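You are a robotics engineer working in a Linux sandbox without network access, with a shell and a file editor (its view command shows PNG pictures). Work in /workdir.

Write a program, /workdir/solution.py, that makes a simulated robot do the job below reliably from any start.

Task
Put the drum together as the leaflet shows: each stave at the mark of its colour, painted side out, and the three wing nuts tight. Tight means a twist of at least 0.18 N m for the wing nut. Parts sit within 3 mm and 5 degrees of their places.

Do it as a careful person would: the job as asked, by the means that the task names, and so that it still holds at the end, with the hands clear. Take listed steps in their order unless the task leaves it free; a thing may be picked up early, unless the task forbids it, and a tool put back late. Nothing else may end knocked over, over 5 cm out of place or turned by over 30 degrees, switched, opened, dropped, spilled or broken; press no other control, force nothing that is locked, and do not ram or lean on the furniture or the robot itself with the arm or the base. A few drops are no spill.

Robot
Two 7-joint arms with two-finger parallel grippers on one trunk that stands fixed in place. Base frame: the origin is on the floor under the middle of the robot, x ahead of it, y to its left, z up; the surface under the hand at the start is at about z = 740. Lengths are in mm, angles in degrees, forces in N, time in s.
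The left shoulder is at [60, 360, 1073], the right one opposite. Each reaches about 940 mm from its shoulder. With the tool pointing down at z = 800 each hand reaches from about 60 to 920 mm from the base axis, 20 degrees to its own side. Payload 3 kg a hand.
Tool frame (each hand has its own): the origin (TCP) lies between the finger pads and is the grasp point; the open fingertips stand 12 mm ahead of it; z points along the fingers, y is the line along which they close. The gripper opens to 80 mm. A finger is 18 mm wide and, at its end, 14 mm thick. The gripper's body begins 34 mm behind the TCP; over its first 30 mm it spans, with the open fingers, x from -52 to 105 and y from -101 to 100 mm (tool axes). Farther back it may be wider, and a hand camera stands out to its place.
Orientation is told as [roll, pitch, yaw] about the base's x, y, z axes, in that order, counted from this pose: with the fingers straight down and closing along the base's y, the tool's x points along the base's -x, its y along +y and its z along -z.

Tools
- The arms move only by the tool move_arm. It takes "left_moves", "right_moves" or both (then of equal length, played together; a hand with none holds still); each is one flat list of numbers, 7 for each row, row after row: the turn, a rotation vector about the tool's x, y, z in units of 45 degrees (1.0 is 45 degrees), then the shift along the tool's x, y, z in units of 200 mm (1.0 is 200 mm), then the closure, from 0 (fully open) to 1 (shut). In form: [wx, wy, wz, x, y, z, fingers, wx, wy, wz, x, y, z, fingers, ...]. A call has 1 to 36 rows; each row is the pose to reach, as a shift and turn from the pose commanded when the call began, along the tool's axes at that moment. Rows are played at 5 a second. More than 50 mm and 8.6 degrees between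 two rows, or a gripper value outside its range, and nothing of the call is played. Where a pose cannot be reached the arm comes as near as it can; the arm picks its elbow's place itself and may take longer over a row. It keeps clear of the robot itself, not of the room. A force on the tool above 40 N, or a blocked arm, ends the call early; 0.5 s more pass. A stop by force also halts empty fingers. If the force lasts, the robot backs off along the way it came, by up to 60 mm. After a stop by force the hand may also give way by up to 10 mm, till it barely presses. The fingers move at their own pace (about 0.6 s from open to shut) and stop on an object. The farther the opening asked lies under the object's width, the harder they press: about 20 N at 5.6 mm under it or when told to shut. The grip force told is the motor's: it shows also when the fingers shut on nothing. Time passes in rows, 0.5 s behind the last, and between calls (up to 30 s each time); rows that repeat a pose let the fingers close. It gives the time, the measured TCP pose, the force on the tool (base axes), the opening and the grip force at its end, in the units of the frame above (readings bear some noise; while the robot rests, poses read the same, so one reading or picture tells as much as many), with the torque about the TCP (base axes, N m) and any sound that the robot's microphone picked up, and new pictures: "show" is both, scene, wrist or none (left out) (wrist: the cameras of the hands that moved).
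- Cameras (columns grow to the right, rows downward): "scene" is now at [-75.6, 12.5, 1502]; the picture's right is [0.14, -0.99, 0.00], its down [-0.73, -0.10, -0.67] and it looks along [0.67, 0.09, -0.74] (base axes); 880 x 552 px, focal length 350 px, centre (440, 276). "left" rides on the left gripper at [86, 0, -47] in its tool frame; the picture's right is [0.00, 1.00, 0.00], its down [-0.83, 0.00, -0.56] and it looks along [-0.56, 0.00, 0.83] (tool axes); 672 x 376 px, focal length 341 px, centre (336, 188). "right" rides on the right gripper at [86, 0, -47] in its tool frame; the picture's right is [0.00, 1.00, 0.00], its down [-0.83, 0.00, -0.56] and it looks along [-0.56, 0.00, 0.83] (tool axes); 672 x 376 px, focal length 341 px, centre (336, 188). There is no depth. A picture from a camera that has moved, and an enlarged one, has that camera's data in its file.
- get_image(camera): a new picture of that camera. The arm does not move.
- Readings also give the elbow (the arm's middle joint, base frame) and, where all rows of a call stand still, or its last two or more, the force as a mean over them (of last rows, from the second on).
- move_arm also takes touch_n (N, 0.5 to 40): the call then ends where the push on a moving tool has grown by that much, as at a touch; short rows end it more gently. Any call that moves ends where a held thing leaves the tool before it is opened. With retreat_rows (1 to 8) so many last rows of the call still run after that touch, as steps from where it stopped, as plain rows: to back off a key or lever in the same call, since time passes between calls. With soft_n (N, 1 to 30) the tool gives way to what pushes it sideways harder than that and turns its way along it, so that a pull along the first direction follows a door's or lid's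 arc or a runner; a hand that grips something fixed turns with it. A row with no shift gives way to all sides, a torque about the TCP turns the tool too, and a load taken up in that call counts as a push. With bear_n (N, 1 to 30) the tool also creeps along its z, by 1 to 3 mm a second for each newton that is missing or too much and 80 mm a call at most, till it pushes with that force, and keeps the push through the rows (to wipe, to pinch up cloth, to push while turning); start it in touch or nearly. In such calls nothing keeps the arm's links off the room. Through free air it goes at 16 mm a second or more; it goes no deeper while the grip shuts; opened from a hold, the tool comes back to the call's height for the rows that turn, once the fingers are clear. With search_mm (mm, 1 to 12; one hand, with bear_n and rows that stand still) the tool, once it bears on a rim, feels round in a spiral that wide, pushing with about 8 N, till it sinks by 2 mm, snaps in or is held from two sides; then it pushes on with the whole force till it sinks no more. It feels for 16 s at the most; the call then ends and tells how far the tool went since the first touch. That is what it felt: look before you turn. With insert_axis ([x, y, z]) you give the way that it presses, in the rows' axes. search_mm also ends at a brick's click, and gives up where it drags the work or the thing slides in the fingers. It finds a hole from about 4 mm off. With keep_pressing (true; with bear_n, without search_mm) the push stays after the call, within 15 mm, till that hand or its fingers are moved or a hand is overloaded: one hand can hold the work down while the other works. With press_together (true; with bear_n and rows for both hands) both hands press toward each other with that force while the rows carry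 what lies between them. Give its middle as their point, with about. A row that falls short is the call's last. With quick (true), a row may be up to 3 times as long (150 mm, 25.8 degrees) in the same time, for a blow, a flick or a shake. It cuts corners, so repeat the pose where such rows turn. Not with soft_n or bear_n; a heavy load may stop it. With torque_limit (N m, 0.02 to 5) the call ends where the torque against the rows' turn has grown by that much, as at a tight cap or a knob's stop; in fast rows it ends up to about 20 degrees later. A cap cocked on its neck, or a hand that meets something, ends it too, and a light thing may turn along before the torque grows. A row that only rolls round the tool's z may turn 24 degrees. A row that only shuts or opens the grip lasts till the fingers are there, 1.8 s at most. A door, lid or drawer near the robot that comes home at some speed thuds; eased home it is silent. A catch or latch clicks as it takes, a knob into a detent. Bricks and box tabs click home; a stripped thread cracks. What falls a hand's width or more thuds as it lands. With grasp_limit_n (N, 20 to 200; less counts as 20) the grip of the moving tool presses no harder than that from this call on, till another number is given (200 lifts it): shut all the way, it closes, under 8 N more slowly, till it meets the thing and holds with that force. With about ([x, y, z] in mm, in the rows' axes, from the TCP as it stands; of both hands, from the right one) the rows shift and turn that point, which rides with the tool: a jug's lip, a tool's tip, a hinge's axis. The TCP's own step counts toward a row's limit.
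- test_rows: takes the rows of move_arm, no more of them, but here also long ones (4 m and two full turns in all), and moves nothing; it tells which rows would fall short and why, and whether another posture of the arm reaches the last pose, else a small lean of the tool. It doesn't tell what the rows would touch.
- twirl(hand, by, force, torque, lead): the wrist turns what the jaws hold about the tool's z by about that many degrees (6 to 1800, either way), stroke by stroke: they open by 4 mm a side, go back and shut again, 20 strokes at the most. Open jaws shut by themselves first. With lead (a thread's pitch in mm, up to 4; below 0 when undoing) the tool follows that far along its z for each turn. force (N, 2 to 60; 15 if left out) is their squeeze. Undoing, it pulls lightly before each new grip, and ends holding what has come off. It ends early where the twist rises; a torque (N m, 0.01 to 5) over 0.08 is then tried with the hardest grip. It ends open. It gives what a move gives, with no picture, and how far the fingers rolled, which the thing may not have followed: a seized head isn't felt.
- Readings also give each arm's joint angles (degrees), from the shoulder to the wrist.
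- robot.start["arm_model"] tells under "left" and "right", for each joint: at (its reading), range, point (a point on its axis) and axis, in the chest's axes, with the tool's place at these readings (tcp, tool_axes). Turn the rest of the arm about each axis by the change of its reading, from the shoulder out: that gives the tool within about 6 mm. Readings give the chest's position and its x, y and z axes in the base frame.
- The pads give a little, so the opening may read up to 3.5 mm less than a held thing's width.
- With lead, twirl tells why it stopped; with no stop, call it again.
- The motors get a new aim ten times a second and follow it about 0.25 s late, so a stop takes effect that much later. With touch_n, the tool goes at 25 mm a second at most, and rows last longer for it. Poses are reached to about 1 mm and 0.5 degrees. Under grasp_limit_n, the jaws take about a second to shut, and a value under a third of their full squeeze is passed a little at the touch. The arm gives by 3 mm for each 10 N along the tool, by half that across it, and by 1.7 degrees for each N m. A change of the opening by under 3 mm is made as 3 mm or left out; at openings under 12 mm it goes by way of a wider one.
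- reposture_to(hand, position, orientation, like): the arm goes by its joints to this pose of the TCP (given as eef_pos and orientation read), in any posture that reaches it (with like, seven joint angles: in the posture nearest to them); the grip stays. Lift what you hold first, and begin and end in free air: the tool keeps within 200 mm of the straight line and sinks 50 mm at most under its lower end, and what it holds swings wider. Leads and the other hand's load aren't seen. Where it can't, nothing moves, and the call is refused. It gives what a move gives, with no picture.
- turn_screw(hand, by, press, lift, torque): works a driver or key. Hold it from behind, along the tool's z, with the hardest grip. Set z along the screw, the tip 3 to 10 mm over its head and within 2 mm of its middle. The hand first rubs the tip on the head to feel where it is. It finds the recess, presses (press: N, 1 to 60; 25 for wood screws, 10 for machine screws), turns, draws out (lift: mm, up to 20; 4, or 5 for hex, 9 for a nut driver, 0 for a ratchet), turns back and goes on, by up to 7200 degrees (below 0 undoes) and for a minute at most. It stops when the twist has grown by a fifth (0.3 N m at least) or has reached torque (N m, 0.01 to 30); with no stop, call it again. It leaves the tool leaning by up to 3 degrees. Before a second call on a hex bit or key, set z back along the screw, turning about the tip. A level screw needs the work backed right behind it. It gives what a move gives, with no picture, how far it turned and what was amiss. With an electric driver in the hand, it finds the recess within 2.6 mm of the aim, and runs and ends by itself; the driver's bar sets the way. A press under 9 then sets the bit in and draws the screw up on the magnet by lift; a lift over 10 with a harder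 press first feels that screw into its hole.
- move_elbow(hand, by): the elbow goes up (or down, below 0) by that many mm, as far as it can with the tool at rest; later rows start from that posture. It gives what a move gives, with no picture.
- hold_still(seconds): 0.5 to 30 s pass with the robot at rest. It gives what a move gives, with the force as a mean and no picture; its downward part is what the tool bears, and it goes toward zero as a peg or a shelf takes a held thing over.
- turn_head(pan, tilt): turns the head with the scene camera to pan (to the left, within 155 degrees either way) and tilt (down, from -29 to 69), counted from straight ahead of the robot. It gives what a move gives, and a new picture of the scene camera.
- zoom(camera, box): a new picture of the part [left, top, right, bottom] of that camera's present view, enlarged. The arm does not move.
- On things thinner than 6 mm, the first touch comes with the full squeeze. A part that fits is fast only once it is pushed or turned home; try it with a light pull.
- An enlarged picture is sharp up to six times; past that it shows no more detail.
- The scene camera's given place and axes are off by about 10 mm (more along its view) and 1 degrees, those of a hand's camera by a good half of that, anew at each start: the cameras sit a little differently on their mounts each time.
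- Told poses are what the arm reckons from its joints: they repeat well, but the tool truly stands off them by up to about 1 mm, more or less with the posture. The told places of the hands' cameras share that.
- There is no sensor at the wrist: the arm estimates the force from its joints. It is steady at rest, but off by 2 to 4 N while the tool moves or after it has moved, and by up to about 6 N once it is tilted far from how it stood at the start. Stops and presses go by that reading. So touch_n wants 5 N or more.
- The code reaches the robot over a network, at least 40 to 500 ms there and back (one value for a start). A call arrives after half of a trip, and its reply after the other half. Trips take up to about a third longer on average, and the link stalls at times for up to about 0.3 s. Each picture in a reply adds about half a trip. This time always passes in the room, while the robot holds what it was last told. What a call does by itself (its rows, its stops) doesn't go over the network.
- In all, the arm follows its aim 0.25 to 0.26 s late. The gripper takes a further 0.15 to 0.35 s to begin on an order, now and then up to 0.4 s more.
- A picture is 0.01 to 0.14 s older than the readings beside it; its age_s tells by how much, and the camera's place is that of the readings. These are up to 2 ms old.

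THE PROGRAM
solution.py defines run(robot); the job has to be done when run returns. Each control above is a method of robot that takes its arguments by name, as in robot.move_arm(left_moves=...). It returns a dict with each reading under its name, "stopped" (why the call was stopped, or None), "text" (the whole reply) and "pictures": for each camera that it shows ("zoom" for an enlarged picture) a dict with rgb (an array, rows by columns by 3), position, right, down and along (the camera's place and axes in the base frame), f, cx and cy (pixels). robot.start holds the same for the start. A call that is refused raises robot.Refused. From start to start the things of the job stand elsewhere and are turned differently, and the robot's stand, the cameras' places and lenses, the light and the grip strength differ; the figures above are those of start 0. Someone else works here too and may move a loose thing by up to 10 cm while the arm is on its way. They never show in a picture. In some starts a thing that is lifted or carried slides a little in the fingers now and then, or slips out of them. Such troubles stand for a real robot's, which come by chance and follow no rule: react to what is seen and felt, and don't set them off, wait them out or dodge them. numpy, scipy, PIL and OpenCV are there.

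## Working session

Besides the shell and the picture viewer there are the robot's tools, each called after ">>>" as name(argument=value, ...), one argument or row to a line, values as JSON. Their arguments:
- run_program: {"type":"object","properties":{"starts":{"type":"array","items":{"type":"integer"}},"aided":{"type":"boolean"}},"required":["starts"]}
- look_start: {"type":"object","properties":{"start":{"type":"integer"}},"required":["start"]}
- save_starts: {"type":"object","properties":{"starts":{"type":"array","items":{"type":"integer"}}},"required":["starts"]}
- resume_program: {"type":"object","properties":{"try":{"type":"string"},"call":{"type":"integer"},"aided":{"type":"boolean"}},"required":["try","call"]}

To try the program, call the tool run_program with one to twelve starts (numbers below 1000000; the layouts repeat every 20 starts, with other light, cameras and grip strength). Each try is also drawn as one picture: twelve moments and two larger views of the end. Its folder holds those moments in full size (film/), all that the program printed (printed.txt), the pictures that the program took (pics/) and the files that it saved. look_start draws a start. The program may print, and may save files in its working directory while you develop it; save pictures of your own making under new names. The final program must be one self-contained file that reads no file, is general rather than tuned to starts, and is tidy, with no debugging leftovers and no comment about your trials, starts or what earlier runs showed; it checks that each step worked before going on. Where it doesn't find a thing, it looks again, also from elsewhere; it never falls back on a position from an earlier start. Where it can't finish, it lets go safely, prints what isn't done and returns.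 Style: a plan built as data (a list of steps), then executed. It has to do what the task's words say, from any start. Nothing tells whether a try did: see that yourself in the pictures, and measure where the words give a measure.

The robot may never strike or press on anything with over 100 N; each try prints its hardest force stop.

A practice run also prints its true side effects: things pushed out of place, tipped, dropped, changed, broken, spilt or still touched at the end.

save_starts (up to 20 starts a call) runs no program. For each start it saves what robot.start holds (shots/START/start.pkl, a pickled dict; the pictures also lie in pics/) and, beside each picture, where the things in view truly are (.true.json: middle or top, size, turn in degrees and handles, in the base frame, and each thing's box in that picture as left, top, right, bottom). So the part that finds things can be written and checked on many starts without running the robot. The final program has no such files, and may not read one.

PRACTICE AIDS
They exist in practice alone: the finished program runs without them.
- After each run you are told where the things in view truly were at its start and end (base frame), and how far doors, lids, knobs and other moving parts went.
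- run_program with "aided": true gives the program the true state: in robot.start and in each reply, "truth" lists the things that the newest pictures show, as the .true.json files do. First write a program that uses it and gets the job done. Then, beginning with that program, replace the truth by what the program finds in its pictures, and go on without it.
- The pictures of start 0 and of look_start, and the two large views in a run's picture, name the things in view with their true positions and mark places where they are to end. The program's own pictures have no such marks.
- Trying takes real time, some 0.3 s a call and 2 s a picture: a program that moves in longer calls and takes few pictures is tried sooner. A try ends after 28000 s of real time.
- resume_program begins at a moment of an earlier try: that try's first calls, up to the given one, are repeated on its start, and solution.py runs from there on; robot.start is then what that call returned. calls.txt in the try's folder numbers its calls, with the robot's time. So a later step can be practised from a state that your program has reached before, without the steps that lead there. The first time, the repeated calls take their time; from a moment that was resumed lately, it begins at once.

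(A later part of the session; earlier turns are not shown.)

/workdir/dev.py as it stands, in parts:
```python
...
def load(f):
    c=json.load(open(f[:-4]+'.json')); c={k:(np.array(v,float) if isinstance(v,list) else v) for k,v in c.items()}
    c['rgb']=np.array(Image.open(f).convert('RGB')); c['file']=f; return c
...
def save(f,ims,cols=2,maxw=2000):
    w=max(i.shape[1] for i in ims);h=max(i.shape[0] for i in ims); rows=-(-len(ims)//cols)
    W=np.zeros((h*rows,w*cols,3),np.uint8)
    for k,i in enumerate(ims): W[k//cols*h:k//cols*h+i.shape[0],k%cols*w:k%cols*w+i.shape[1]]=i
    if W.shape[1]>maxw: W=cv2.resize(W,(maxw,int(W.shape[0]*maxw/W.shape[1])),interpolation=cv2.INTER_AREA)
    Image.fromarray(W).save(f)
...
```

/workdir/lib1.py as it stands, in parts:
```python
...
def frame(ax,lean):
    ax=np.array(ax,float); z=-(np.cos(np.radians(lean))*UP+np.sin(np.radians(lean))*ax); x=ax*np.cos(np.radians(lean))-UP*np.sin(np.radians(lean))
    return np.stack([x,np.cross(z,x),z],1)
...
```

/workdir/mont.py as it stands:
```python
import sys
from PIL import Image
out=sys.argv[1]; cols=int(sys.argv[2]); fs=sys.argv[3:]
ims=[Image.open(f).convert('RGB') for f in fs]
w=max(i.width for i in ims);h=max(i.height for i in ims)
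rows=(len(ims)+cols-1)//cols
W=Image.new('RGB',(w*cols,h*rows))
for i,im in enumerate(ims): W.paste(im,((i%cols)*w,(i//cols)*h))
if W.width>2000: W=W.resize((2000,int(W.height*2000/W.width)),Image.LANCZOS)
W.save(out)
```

View /workdir/v/a.png

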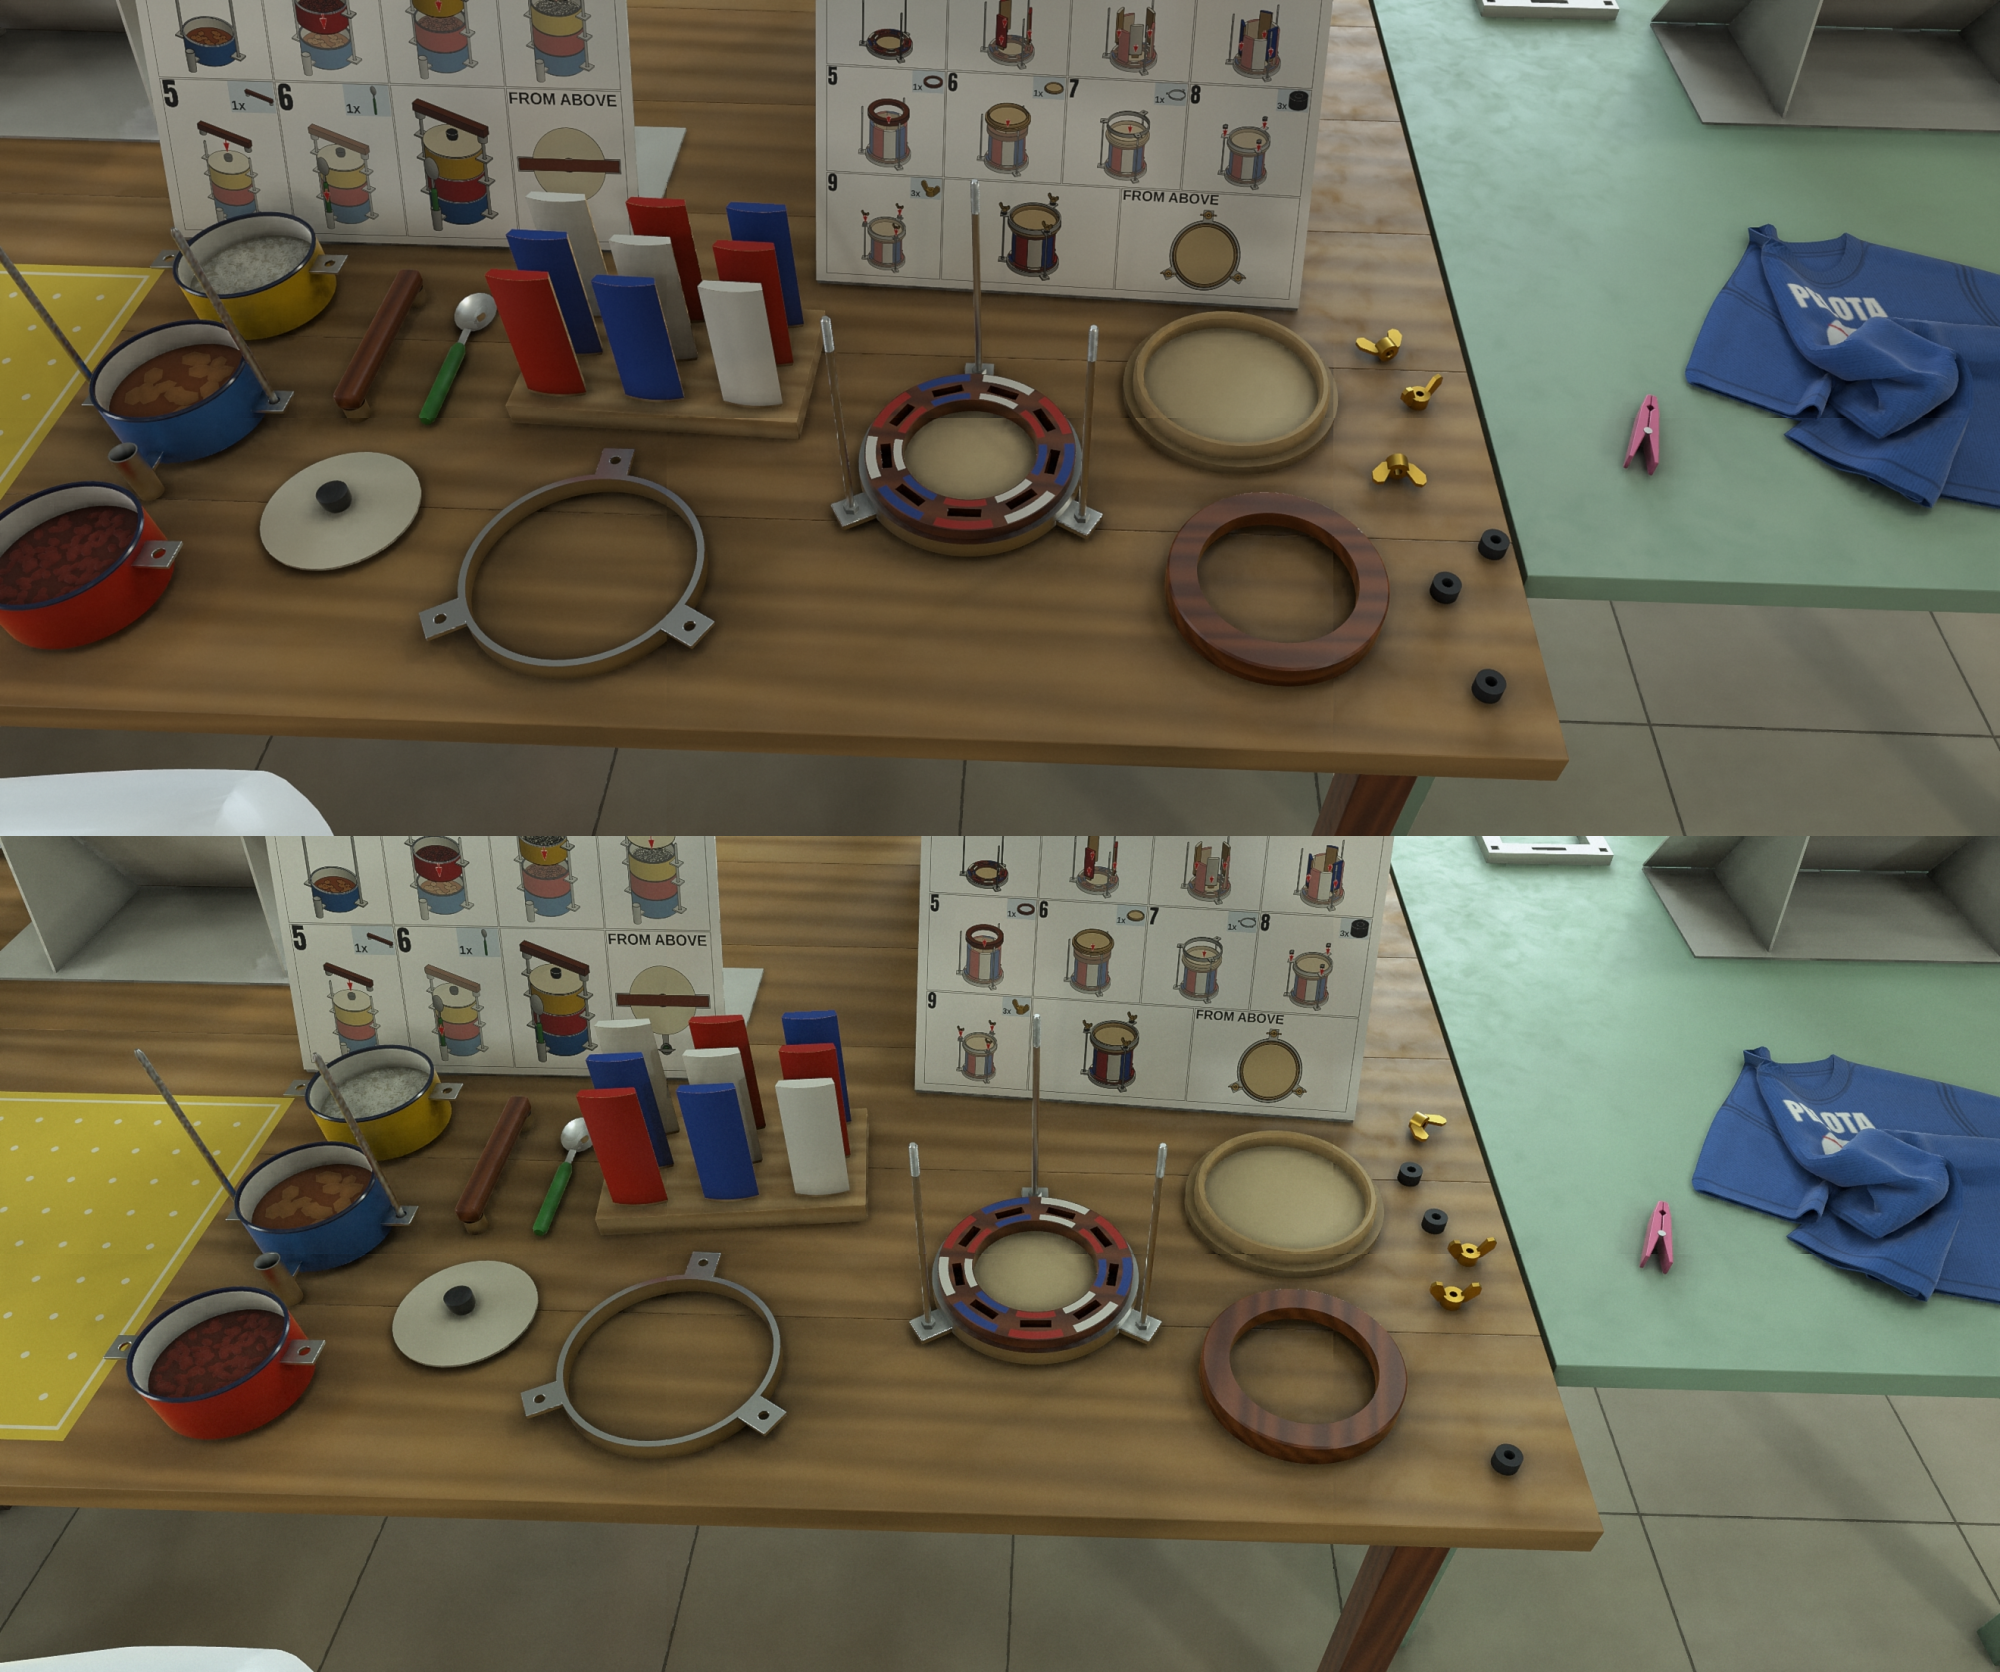

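```bash
cd /workdir; ls runs/015_start1/pics/*.png | tail -32 | tr '\n' ' '; ls runs/008_start0/pics/*.png runs/009_start0/pics/*.png runs/007_start0/pics/*.png runs/010_start0/pics/*.png| sed 's/runs.//;s/pics.//' | tr '\n' ' '; P=runs/015_start1/pics; python mont.py v/a.png 3 $P/000_left.png $P/000_right.png $P/014_left.png $P/022_left.png $P/032_left.png $P/040_left.png $(ls $P/*right.png | sed -n 2,7p)
```

```text
runs/015_start1/pics/122_left.png runs/015_start1/pics/123_scene.png runs/015_start1/pics/130_left.png runs/015_start1/pics/137_scene.png runs/015_start1/pics/140_left.png runs/015_start1/pics/141_scene.png runs/015_start1/pics/147_left.png runs/015_start1/pics/154_scene.png runs/015_start1/pics/157_left.png runs/015_start1/pics/158_scene.png runs/015_start1/pics/164_left.png runs/015_start1/pics/171_scene.png runs/015_start1/pics/175_right.png runs/015_start1/pics/176_scene.png runs/015_start1/pics/182_right.png runs/015_start1/pics/189_scene.png runs/015_start1/pics/192_right.png runs/015_start1/pics/193_scene.png runs/015_start1/pics/199_right.png runs/015_start1/pics/206_scene.png runs/015_start1/pics/209_right.png runs/015_start1/pics/210_scene.png runs/015_start1/pics/216_right.png runs/015_start1/pics/223_scene.png runs/015_start1/pics/226_right.png runs/015_start1/pics/227_scene.png runs/015_start1/pics/233_right.png runs/015_start1/pics/240_scene.png runs/015_start1/pics/243_right.png runs/015_start1/pics/244_scene.png runs/015_start1/pics/250_right.png runs/015_start1/pics/257_scene.png 007_start0/000_left.png 007_start0/000_right.png 007_start0/000_scene.png 007_start0/005_right.png 007_start0/006_zoom.png 007_start0/009_right.png 007_start0/010_zoom.png 007_start0/014_right.png 007_start0/015_zoom.png 007_start0/019_right.png 007_start0/020_zoom.png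 007_start0/025_right.png 007_start0/026_zoom.png 007_start0/034_right.png 007_start0/035_zoom.png 007_start0/039_right.png 007_start0/040_zoom.png 007_start0/044_right.png 007_start0/045_zoom.png 007_start0/049_right.png 007_start0/050_zoom.png 007_start0/054_right.png 007_start0/055_zoom.png 007_start0/059_right.png 007_start0/060_zoom.png 007_start0/065_right.png 007_start0/066_zoom.png 008_start0/070_right.png 008_start0/071_zoom.png 008_start0/075_right.png 008_start0/076_zoom.png 008_start0/080_right.png 008_start0/081_zoom.png 008_start0/085_right.png 008_start0/086_zoom.png 008_start0/091_right.png 008_start0/092_zoom.png 008_start0/095_scene.png 008_start0/096_zoom.png 008_start0/098_zoom.png 008_start0/104_left.png 008_start0/105_zoom.png 008_start0/108_left.png 008_start0/109_zoom.png 008_start0/113_left.png 008_start0/114_zoom.png 008_start0/117_left.png 008_start0/118_zoom.png 008_start0/122_left.png 008_start0/123_zoom.png 008_start0/127_left.png 008_start0/128_zoom.png 008_start0/131_left.png 008_start0/132_zoom.png 008_start0/136_left.png 008_start0/137_zoom.png 008_start0/141_left.png 008_start0/144_left.png 008_start0/148_left.png 009_start0/000_left.png 009_start0/000_right.png 009_start0/000_scene.png 009_start0/005_right.png 009_start0/006_zoom.png 009_start0/009_right.png 009_start0/010_zoom.png 009_start0/014_right.png 009_start0/015_zoom.png 009_start0/019_right.png 009_start0/020_zoom.png 009_start0/023_right.png 009_start0/024_zoom.png 009_start0/028_right.png 009_start0/029_zoom.png 009_start0/034_right.png 009_start0/035_zoom.png 009_start0/039_right.png 009_start0/040_zoom.png 009_start0/041_zoom.png 009_start0/042_zoom.png 009_start0/043_zoom.png 009_start0/049_left.png 009_start0/050_zoom.png 009_start0/053_left.png 009_start0/054_zoom.png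 009_start0/058_left.png 009_start0/059_zoom.png 009_start0/063_left.png 009_start0/064_zoom.png 009_start0/067_left.png 009_start0/068_zoom.png 009_start0/072_left.png 009_start0/073_zoom.png 009_start0/078_left.png 009_start0/079_zoom.png 009_start0/083_left.png 009_start0/084_zoom.png 009_start0/085_zoom.png 009_start0/086_zoom.png 009_start0/087_zoom.png 009_start0/094_left.png 009_start0/095_zoom.png 009_start0/096_zoom.png 009_start0/100_left.png 009_start0/101_zoom.png 009_start0/102_zoom.png 009_start0/107_left.png 009_start0/108_zoom.png 009_start0/109_zoom.png 009_start0/110_right.png 009_start0/111_zoom.png 010_start0/000_left.png 010_start0/000_right.png 010_start0/000_scene.png 010_start0/007_left.png 010_start0/011_left.png 010_start0/025_left.png 010_start0/026_zoom.png 010_start0/027_scene.png 010_start0/028_zoom.png 010_start0/054_left.png 010_start0/055_zoom.png 010_start0/082_left.png 010_start0/083_zoom.png 010_start0/094_left.png 010_start0/098_left.png 010_start0/111_left.png 010_start0/112_zoom.png 010_start0/113_scene.png 010_start0/114_zoom.png 010_start0/138_left.png 010_start0/139_zoom.png 010_start0/165_left.png 010_start0/166_zoom.png 010_start0/177_left.png 010_start0/181_left.png 010_start0/193_left.png 010_start0/194_zoom.png 010_start0/195_scene.png 010_start0/196_zoom.png 010_start0/219_left.png 010_start0/220_zoom.png 010_start0/243_left.png 010_start0/244_zoom.png 010_start0/251_scene.png 010_start0/252_zoom.png 
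```

View /workdir/v/a.png

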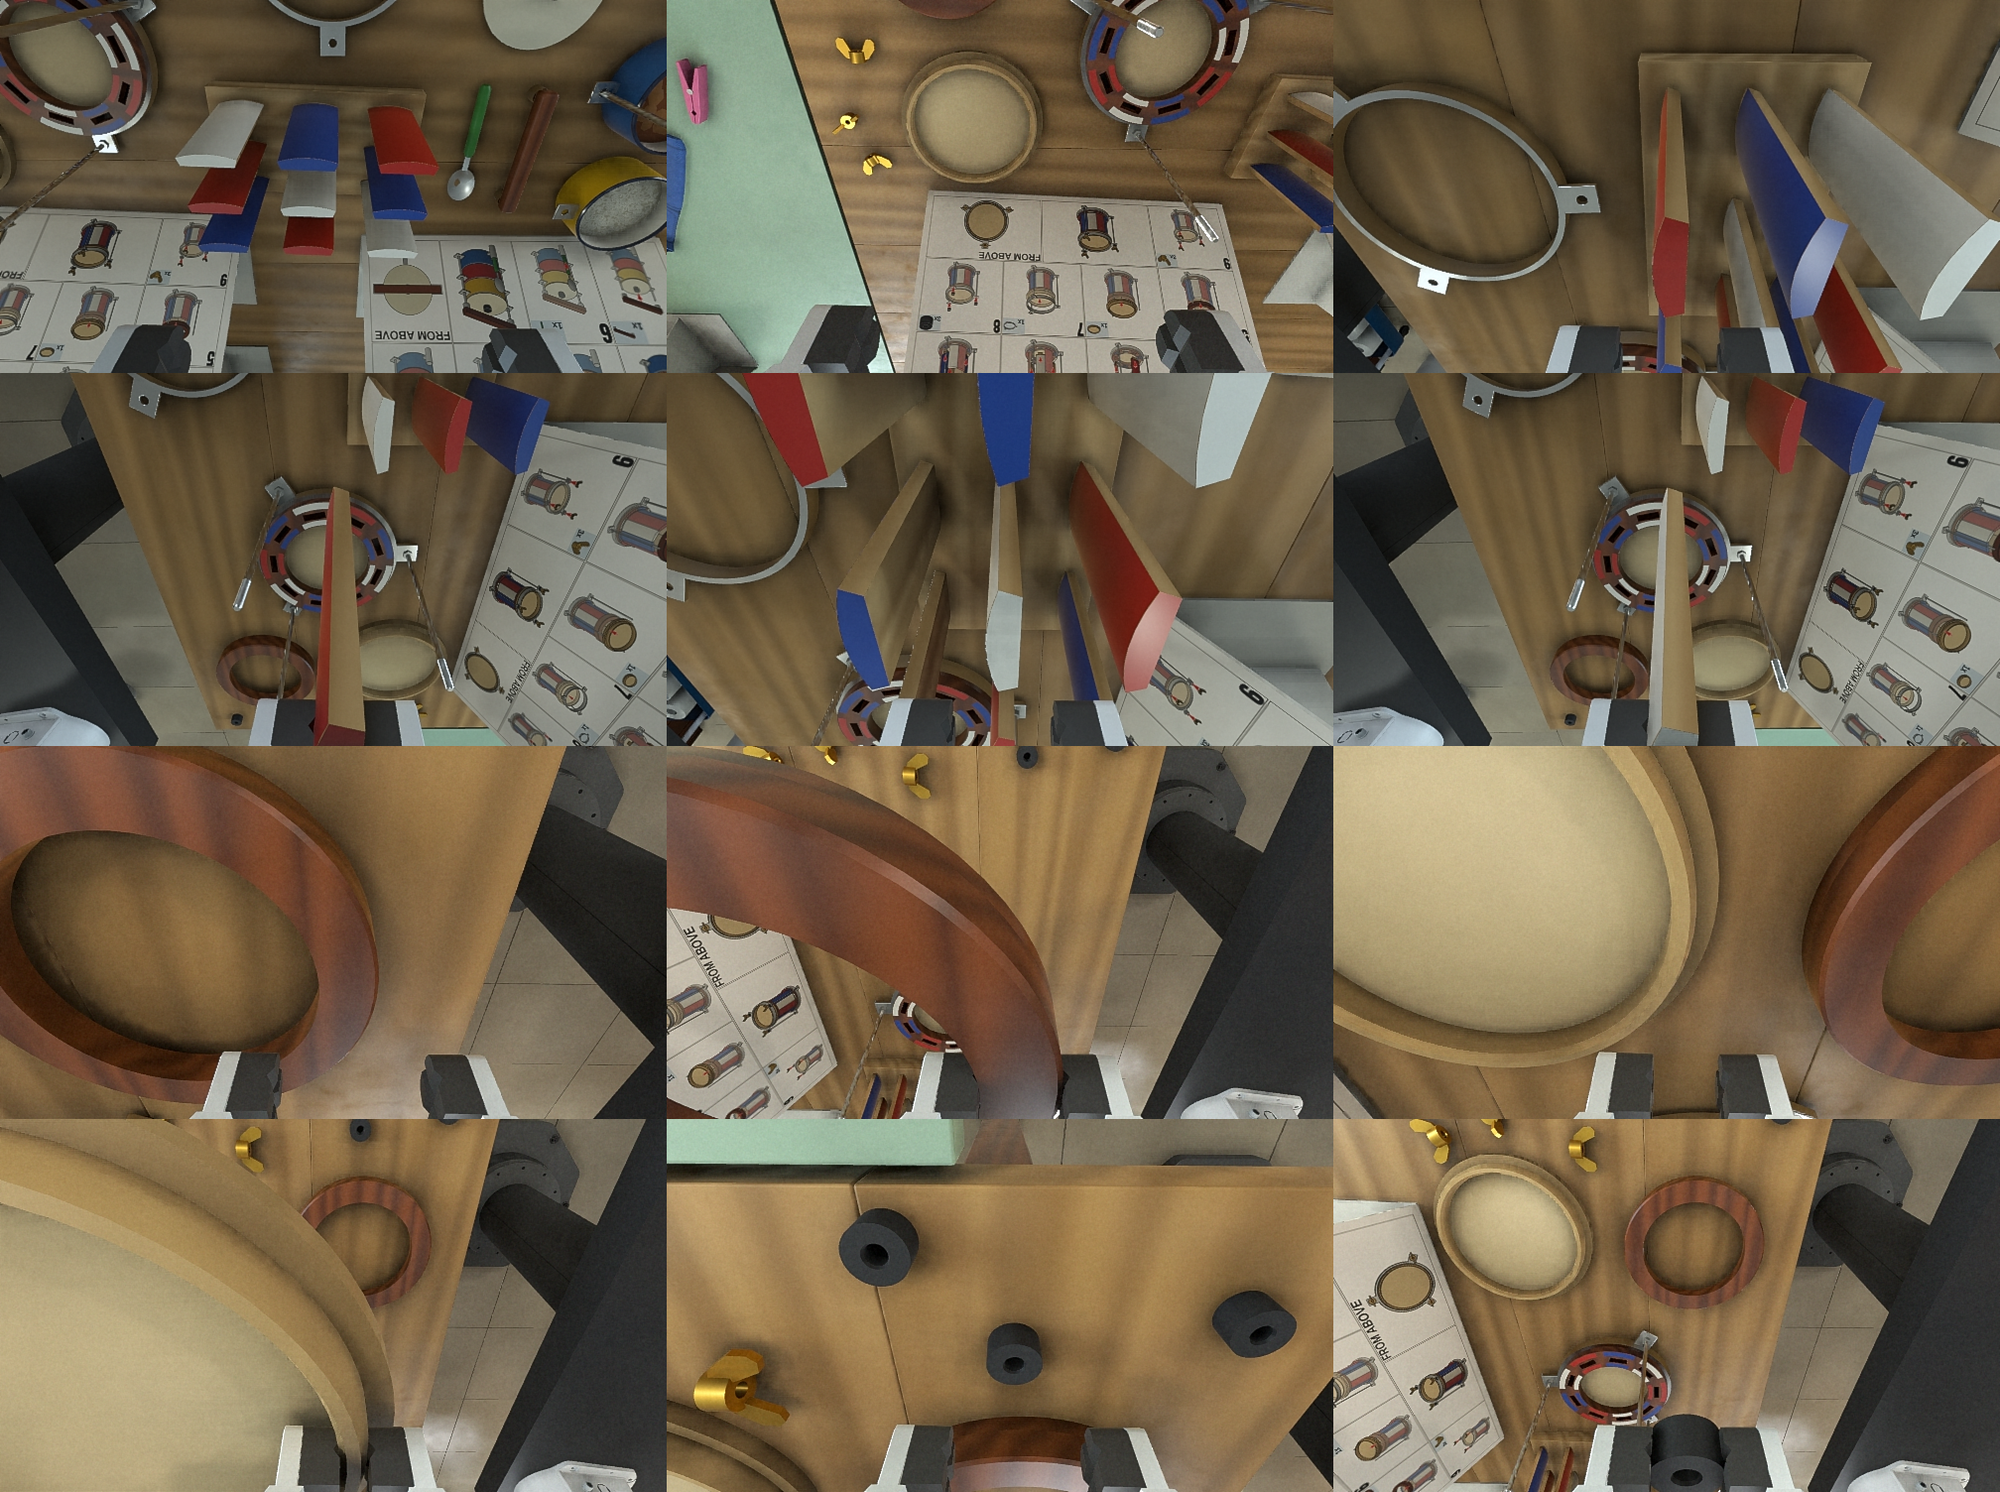

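```bash
mkdir -p /workdir/src && cd /workdir && df -h . | tail -1; cat runs/015_start1/pics/014_left.json; cat ba2.py | head -60; cat > src/a_geom.py <<'EOF'
"""Puts the drum together: staves, bearing ring, head, hoop, buffers and wing nuts.

Every part has a model of its edges, which is fitted to the pictures of the scene camera and of
the hands' cameras. Lengths are in mm and angles in degrees; a pose is a 4 x 4 matrix.
"""
import itertools

import cv2
import numpy as np
from scipy import ndimage
from scipy.spatial.transform import Rotation

# ---------------------------------------------------------------- geometry

X, Y, Z = np.eye(3)
FINGERS_DOWN = np.diag([-1.0, 1.0, -1.0])
HANDS = ("left", "right")


class Trouble(Exception):
    """A step did not go as it should."""


def unit(v):
    v = np.asarray(v, float)
    return v / np.maximum(np.linalg.norm(v, axis=-1, keepdims=True), 1e-12)


def norm(v):
    return float(np.linalg.norm(v))


def turn(vector):
    return Rotation.from_rotvec(vector, degrees=True).as_matrix()


def turn_of(matrix):
    return Rotation.from_matrix(matrix[:3, :3]).as_rotvec(degrees=True)


def pose(place=(0, 0, 0), axes=np.eye(3)):
    place, axes = np.asarray(place, float), np.asarray(axes, float)
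    out = np.zeros(np.broadcast_shapes(place.shape[:-1], axes.shape[:-2]) + (4, 4))
    out[..., :3, :3], out[..., :3, 3], out[..., 3, 3] = axes, place, 1
    return out


def shift(x=0.0, y=0.0, z=0.0):
    return pose([x, y, z])


def spin(axis, angle):
    return pose(axes=turn(np.multiply.outer(angle, axis)))


def inv(frame):
    return np.linalg.inv(frame)


def apply(frame, points):
    return np.asarray(points, float) @ frame[:3, :3].T + frame[:3, 3]


def at(frame):
    return frame[..., :3, 3]


def heading(v):
    return float(np.degrees(np.arctan2(v[1], v[0])))


def angle(a, b):
    return float(np.degrees(np.arccos(np.clip(unit(a) @ unit(b), -1, 1))))


def wrap(degrees, period=360):
    return (degrees + period / 2) % period - period / 2


def polar(r, degrees, z=0.0):
    a = np.radians(degrees)
    return np.stack(np.broadcast_arrays(r * np.cos(a), r * np.sin(a), float(z)), -1)


def swing(a, b):
    """The shortest turn that takes direction a to direction b, as a rotation vector."""
    return unit(np.cross(a, b)) * angle(a, b)


def level(frame):
    """The frame with its z set upright."""
    return pose(at(frame), turn(swing(frame[:3, 2], Z)) @ frame[:3, :3])


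def span(reach, step):
    n = int(round(reach / step))
    return np.arange(-n, n + 1) * float(step)


def grid(*axes):
    return np.stack(np.meshgrid(*[np.atleast_1d(a) for a in axes], indexing="ij"), -1).reshape(-1, len(axes))


def varied(frame, pivot, offsets):
    """The frame, shifted and turned by each row of offsets in the axes of pivot."""
    offsets = np.asarray(offsets, float)
    return pivot @ pose(offsets[..., :3], turn(offsets[..., 3:])) @ inv(pivot) @ frame


EOF
cat > src/b_shapes.py <<'EOF'
# ---------------------------------------------------------------- shapes


class Shape:
    """Edges to look for, convex solids that hide what is behind them, and points on the surface.

    An edge sample holds its point, its direction and the normals of the two faces that meet there.
    A smooth one shows only as an outline.
    """

    def __init__(self, edges=(), smooth=(), solids=(), cloud=()):
        self.edges = np.reshape(edges, (-1, 4, 3))
        self.smooth = np.array(smooth, bool)
        self.solids = list(solids)
        self.cloud = np.reshape(cloud, (-1, 3))

    def __add__(self, other):
        return Shape(np.concatenate([self.edges, other.edges]), np.concatenate([self.smooth, other.smooth]),
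                     self.solids + other.solids, np.concatenate([self.cloud, other.cloud]))

    def moved(self, frame):
        edges = self.edges @ frame[:3, :3].T
        edges[:, 0] += at(frame)
        return Shape(edges, self.smooth, [s @ inv(frame) for s in self.solids], apply(frame, self.cloud))

    def around(self, count):
        return sum((self.moved(spin(Z, 360 * k / count)) for k in range(count)), Shape())

    def where(self, test):
        keep = test(*self.edges[:, 0].T)
        return Shape(self.edges[keep], self.smooth[keep], self.solids, self.cloud)

    def unseen(self):
        return Shape(solids=self.solids, cloud=self.cloud)


def line(a, b, first, second, step, smooth=False):
    a, b = np.asarray(a, float), np.asarray(b, float)
    n = max(1, int(round(norm(b - a) / step)))
    points = a + (b - a) * (np.arange(n)[:, None] + 0.5) / n
    return Shape(np.stack(np.broadcast_arrays(points, unit(b - a), first, second), 1), [smooth] * n)


def prism(corners, low, high, step=4.0, hollow=False):
    """An upright prism over a convex outline that runs anticlockwise, or a hole of that form."""
    a = np.column_stack([np.asarray(corners, float)[:, :2], np.zeros(len(corners))])
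    b = np.roll(a, -1, 0)
    normals = unit(np.cross(b - a, Z)) * (-1 if hollow else 1)
    shape = Shape()
    for p, q, n, before in zip(a, b, normals, np.roll(normals, 1, 0)):
        shape += line(p + high * Z, q + high * Z, Z, n, step) + line(p + low * Z, q + low * Z, -Z, n, step)
        shape += line(p + low * Z, p + high * Z, before, n, max(step, (high - low) / 24), angle(before, n) < 20)
    if not hollow:
        sides = np.column_stack([normals, -(normals * a).sum(1)])
        shape.solids = [np.vstack([sides, [0, 0, 1, -high], [0, 0, -1, low]])]
        rim = np.concatenate([np.linspace(p, q, int(norm(q - p) / 8) + 1, endpoint=False) for p, q in zip(a, b)])
        rim = rim[np.unique(np.round(rim / 4), axis=0, return_index=True)[1]]
        shape.cloud = np.concatenate([rim + z * Z for z in np.linspace(low, high, int((high - low) / 8) + 2)])
    return shape


def box(xs, ys, zs, step=4.0):
    (x0, x1), (y0, y1) = sorted(xs), sorted(ys)
    return prism([(x0, y0), (x1, y0), (x1, y1), (x0, y1)], *zs, step=step)


def cylinder(r, low, high, step=4.0, hollow=False):
    n = int(np.clip(2.4 * r, 24, 120))
    return prism(polar(r / np.cos(np.pi / n), np.arange(n) * 360 / n), low, high, step, hollow)


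def tube(inner, outer, low, high, step=4.0):
    shape = cylinder(outer, low, high, step) + cylinder(inner, low, high, step, hollow=True)
    sector = prism(polar(np.array([inner, outer, outer, inner]), [-7.5, -7.5, 7.5, 7.5]) + [0.01 * inner, 0, 0]
                   * np.array([[1], [0], [0], [1]]), low, high).unseen().around(24)
    shape.solids, shape.cloud = sector.solids, np.concatenate([shape.cloud, shape.cloud * [inner / outer, inner / outer, 1]])
    return shape


def drawn(points, step=3.0):
    """A line drawn on a level face."""
    return sum((line(a, b, Z, Z, step) for a, b in zip(points[:-1], points[1:])), Shape())


EOF
python - <<'EOF'
from dev import *
P='runs/015_start1/pics/'
ims=[]
for f in ['000_left','014_left','209_right']:
    c=load(P+f+'.png'); ims.append(cv2.resize(c['rgb'][270:376,90:590],None,fx=4,fy=4,interpolation=cv2.INTER_CUBIC))
import os
for f in sorted(glob.glob('runs/009_start0/pics/*zoom.png')):
    c=load(f); print(f[-12:],round(c['f']),round(c['cx']),round(c['cy']),end='; ')
save('v/a.png',ims,1)
EOF
```

```text
/dev/vda        252G  2.2G   79G   3% /
{"position": [638.8, 469.5, 963.4], "right": [0.9994, -0.035, 0.0012], "down": [-0.0296, -0.8259, 0.563], "along": [-0.0188, -0.5628, -0.8264], "f": 341.2, "cx": 336.0, "cy": 188.0, "age_s": 0.09}exec(open('ba1.py').read().split('# coarse')[0])
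x=np.load('he0.npy')
# per-view PnP with fixed geometry, f free
for k in range(26):
    def f1(y,_):
        c,P,T,m=fn(x,k); c=fix(c,y[:6]); return c,P,T,m
    y,e=gfit(np.zeros(6),[3,3,3,1,1,1],f1,1,(3,2),verbose=False)
    c=fn(x,k)[0]; d=fix(c,y); B=x[12:15]
    dB=(axes(c)@axes(d).T@(B-d['position'])+c['position'])-B
    def f2(y,_):
        c,P,T,m=fn(x,k); c=fix(c,y[:6]); c['f']=c['f']*(1+y[6]/100); return c,P,T,m
    y2,e2=gfit(np.r_[y,0],[30,30,30,5,5,5,10],f2,1,(2,),verbose=False)
    print(k,c['position'].round(),'base seen off',dB.round(2),'rot',(axes(c)@y[3:]).round(2),e[3:].round(2),'f%',y2[6].round(2),e2[6].round(2))
006_zoom.png 555 335 194; 010_zoom.png 871 216 313; 015_zoom.png 589 136 189; 020_zoom.png 555 344 195; 024_zoom.png 745 398 344; 029_zoom.png 542 346 172; 035_zoom.png 574 342 212; 040_zoom.png 671 134 68; 041_zoom.png 1706 -328 -564; 042_zoom.png 1706 -1008 -564; 043_zoom.png 1706 162 -564; 050_zoom.png 555 339 196; 054_zoom.png 870 441 316; 059_zoom.png 580 519 199; 064_zoom.png 545 328 209; 068_zoom.png 742 289 353; 073_zoom.png 543 345 171; 079_zoom.png 580 316 201; 084_zoom.png 667 515 72; 085_zoom.png 1706 930 -564; 086_zoom.png 1706 412 -564; 087_zoom.png 1706 1680 -564; 095_zoom.png 682 336 166; 096_zoom.png 2046 337 333; 101_zoom.png 512 336 171; 102_zoom.png 1706 336 310; 108_zoom.png 512 336 171; 109_zoom.png 1706 336 310; 111_zoom.png 1146 336 -255; 
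```

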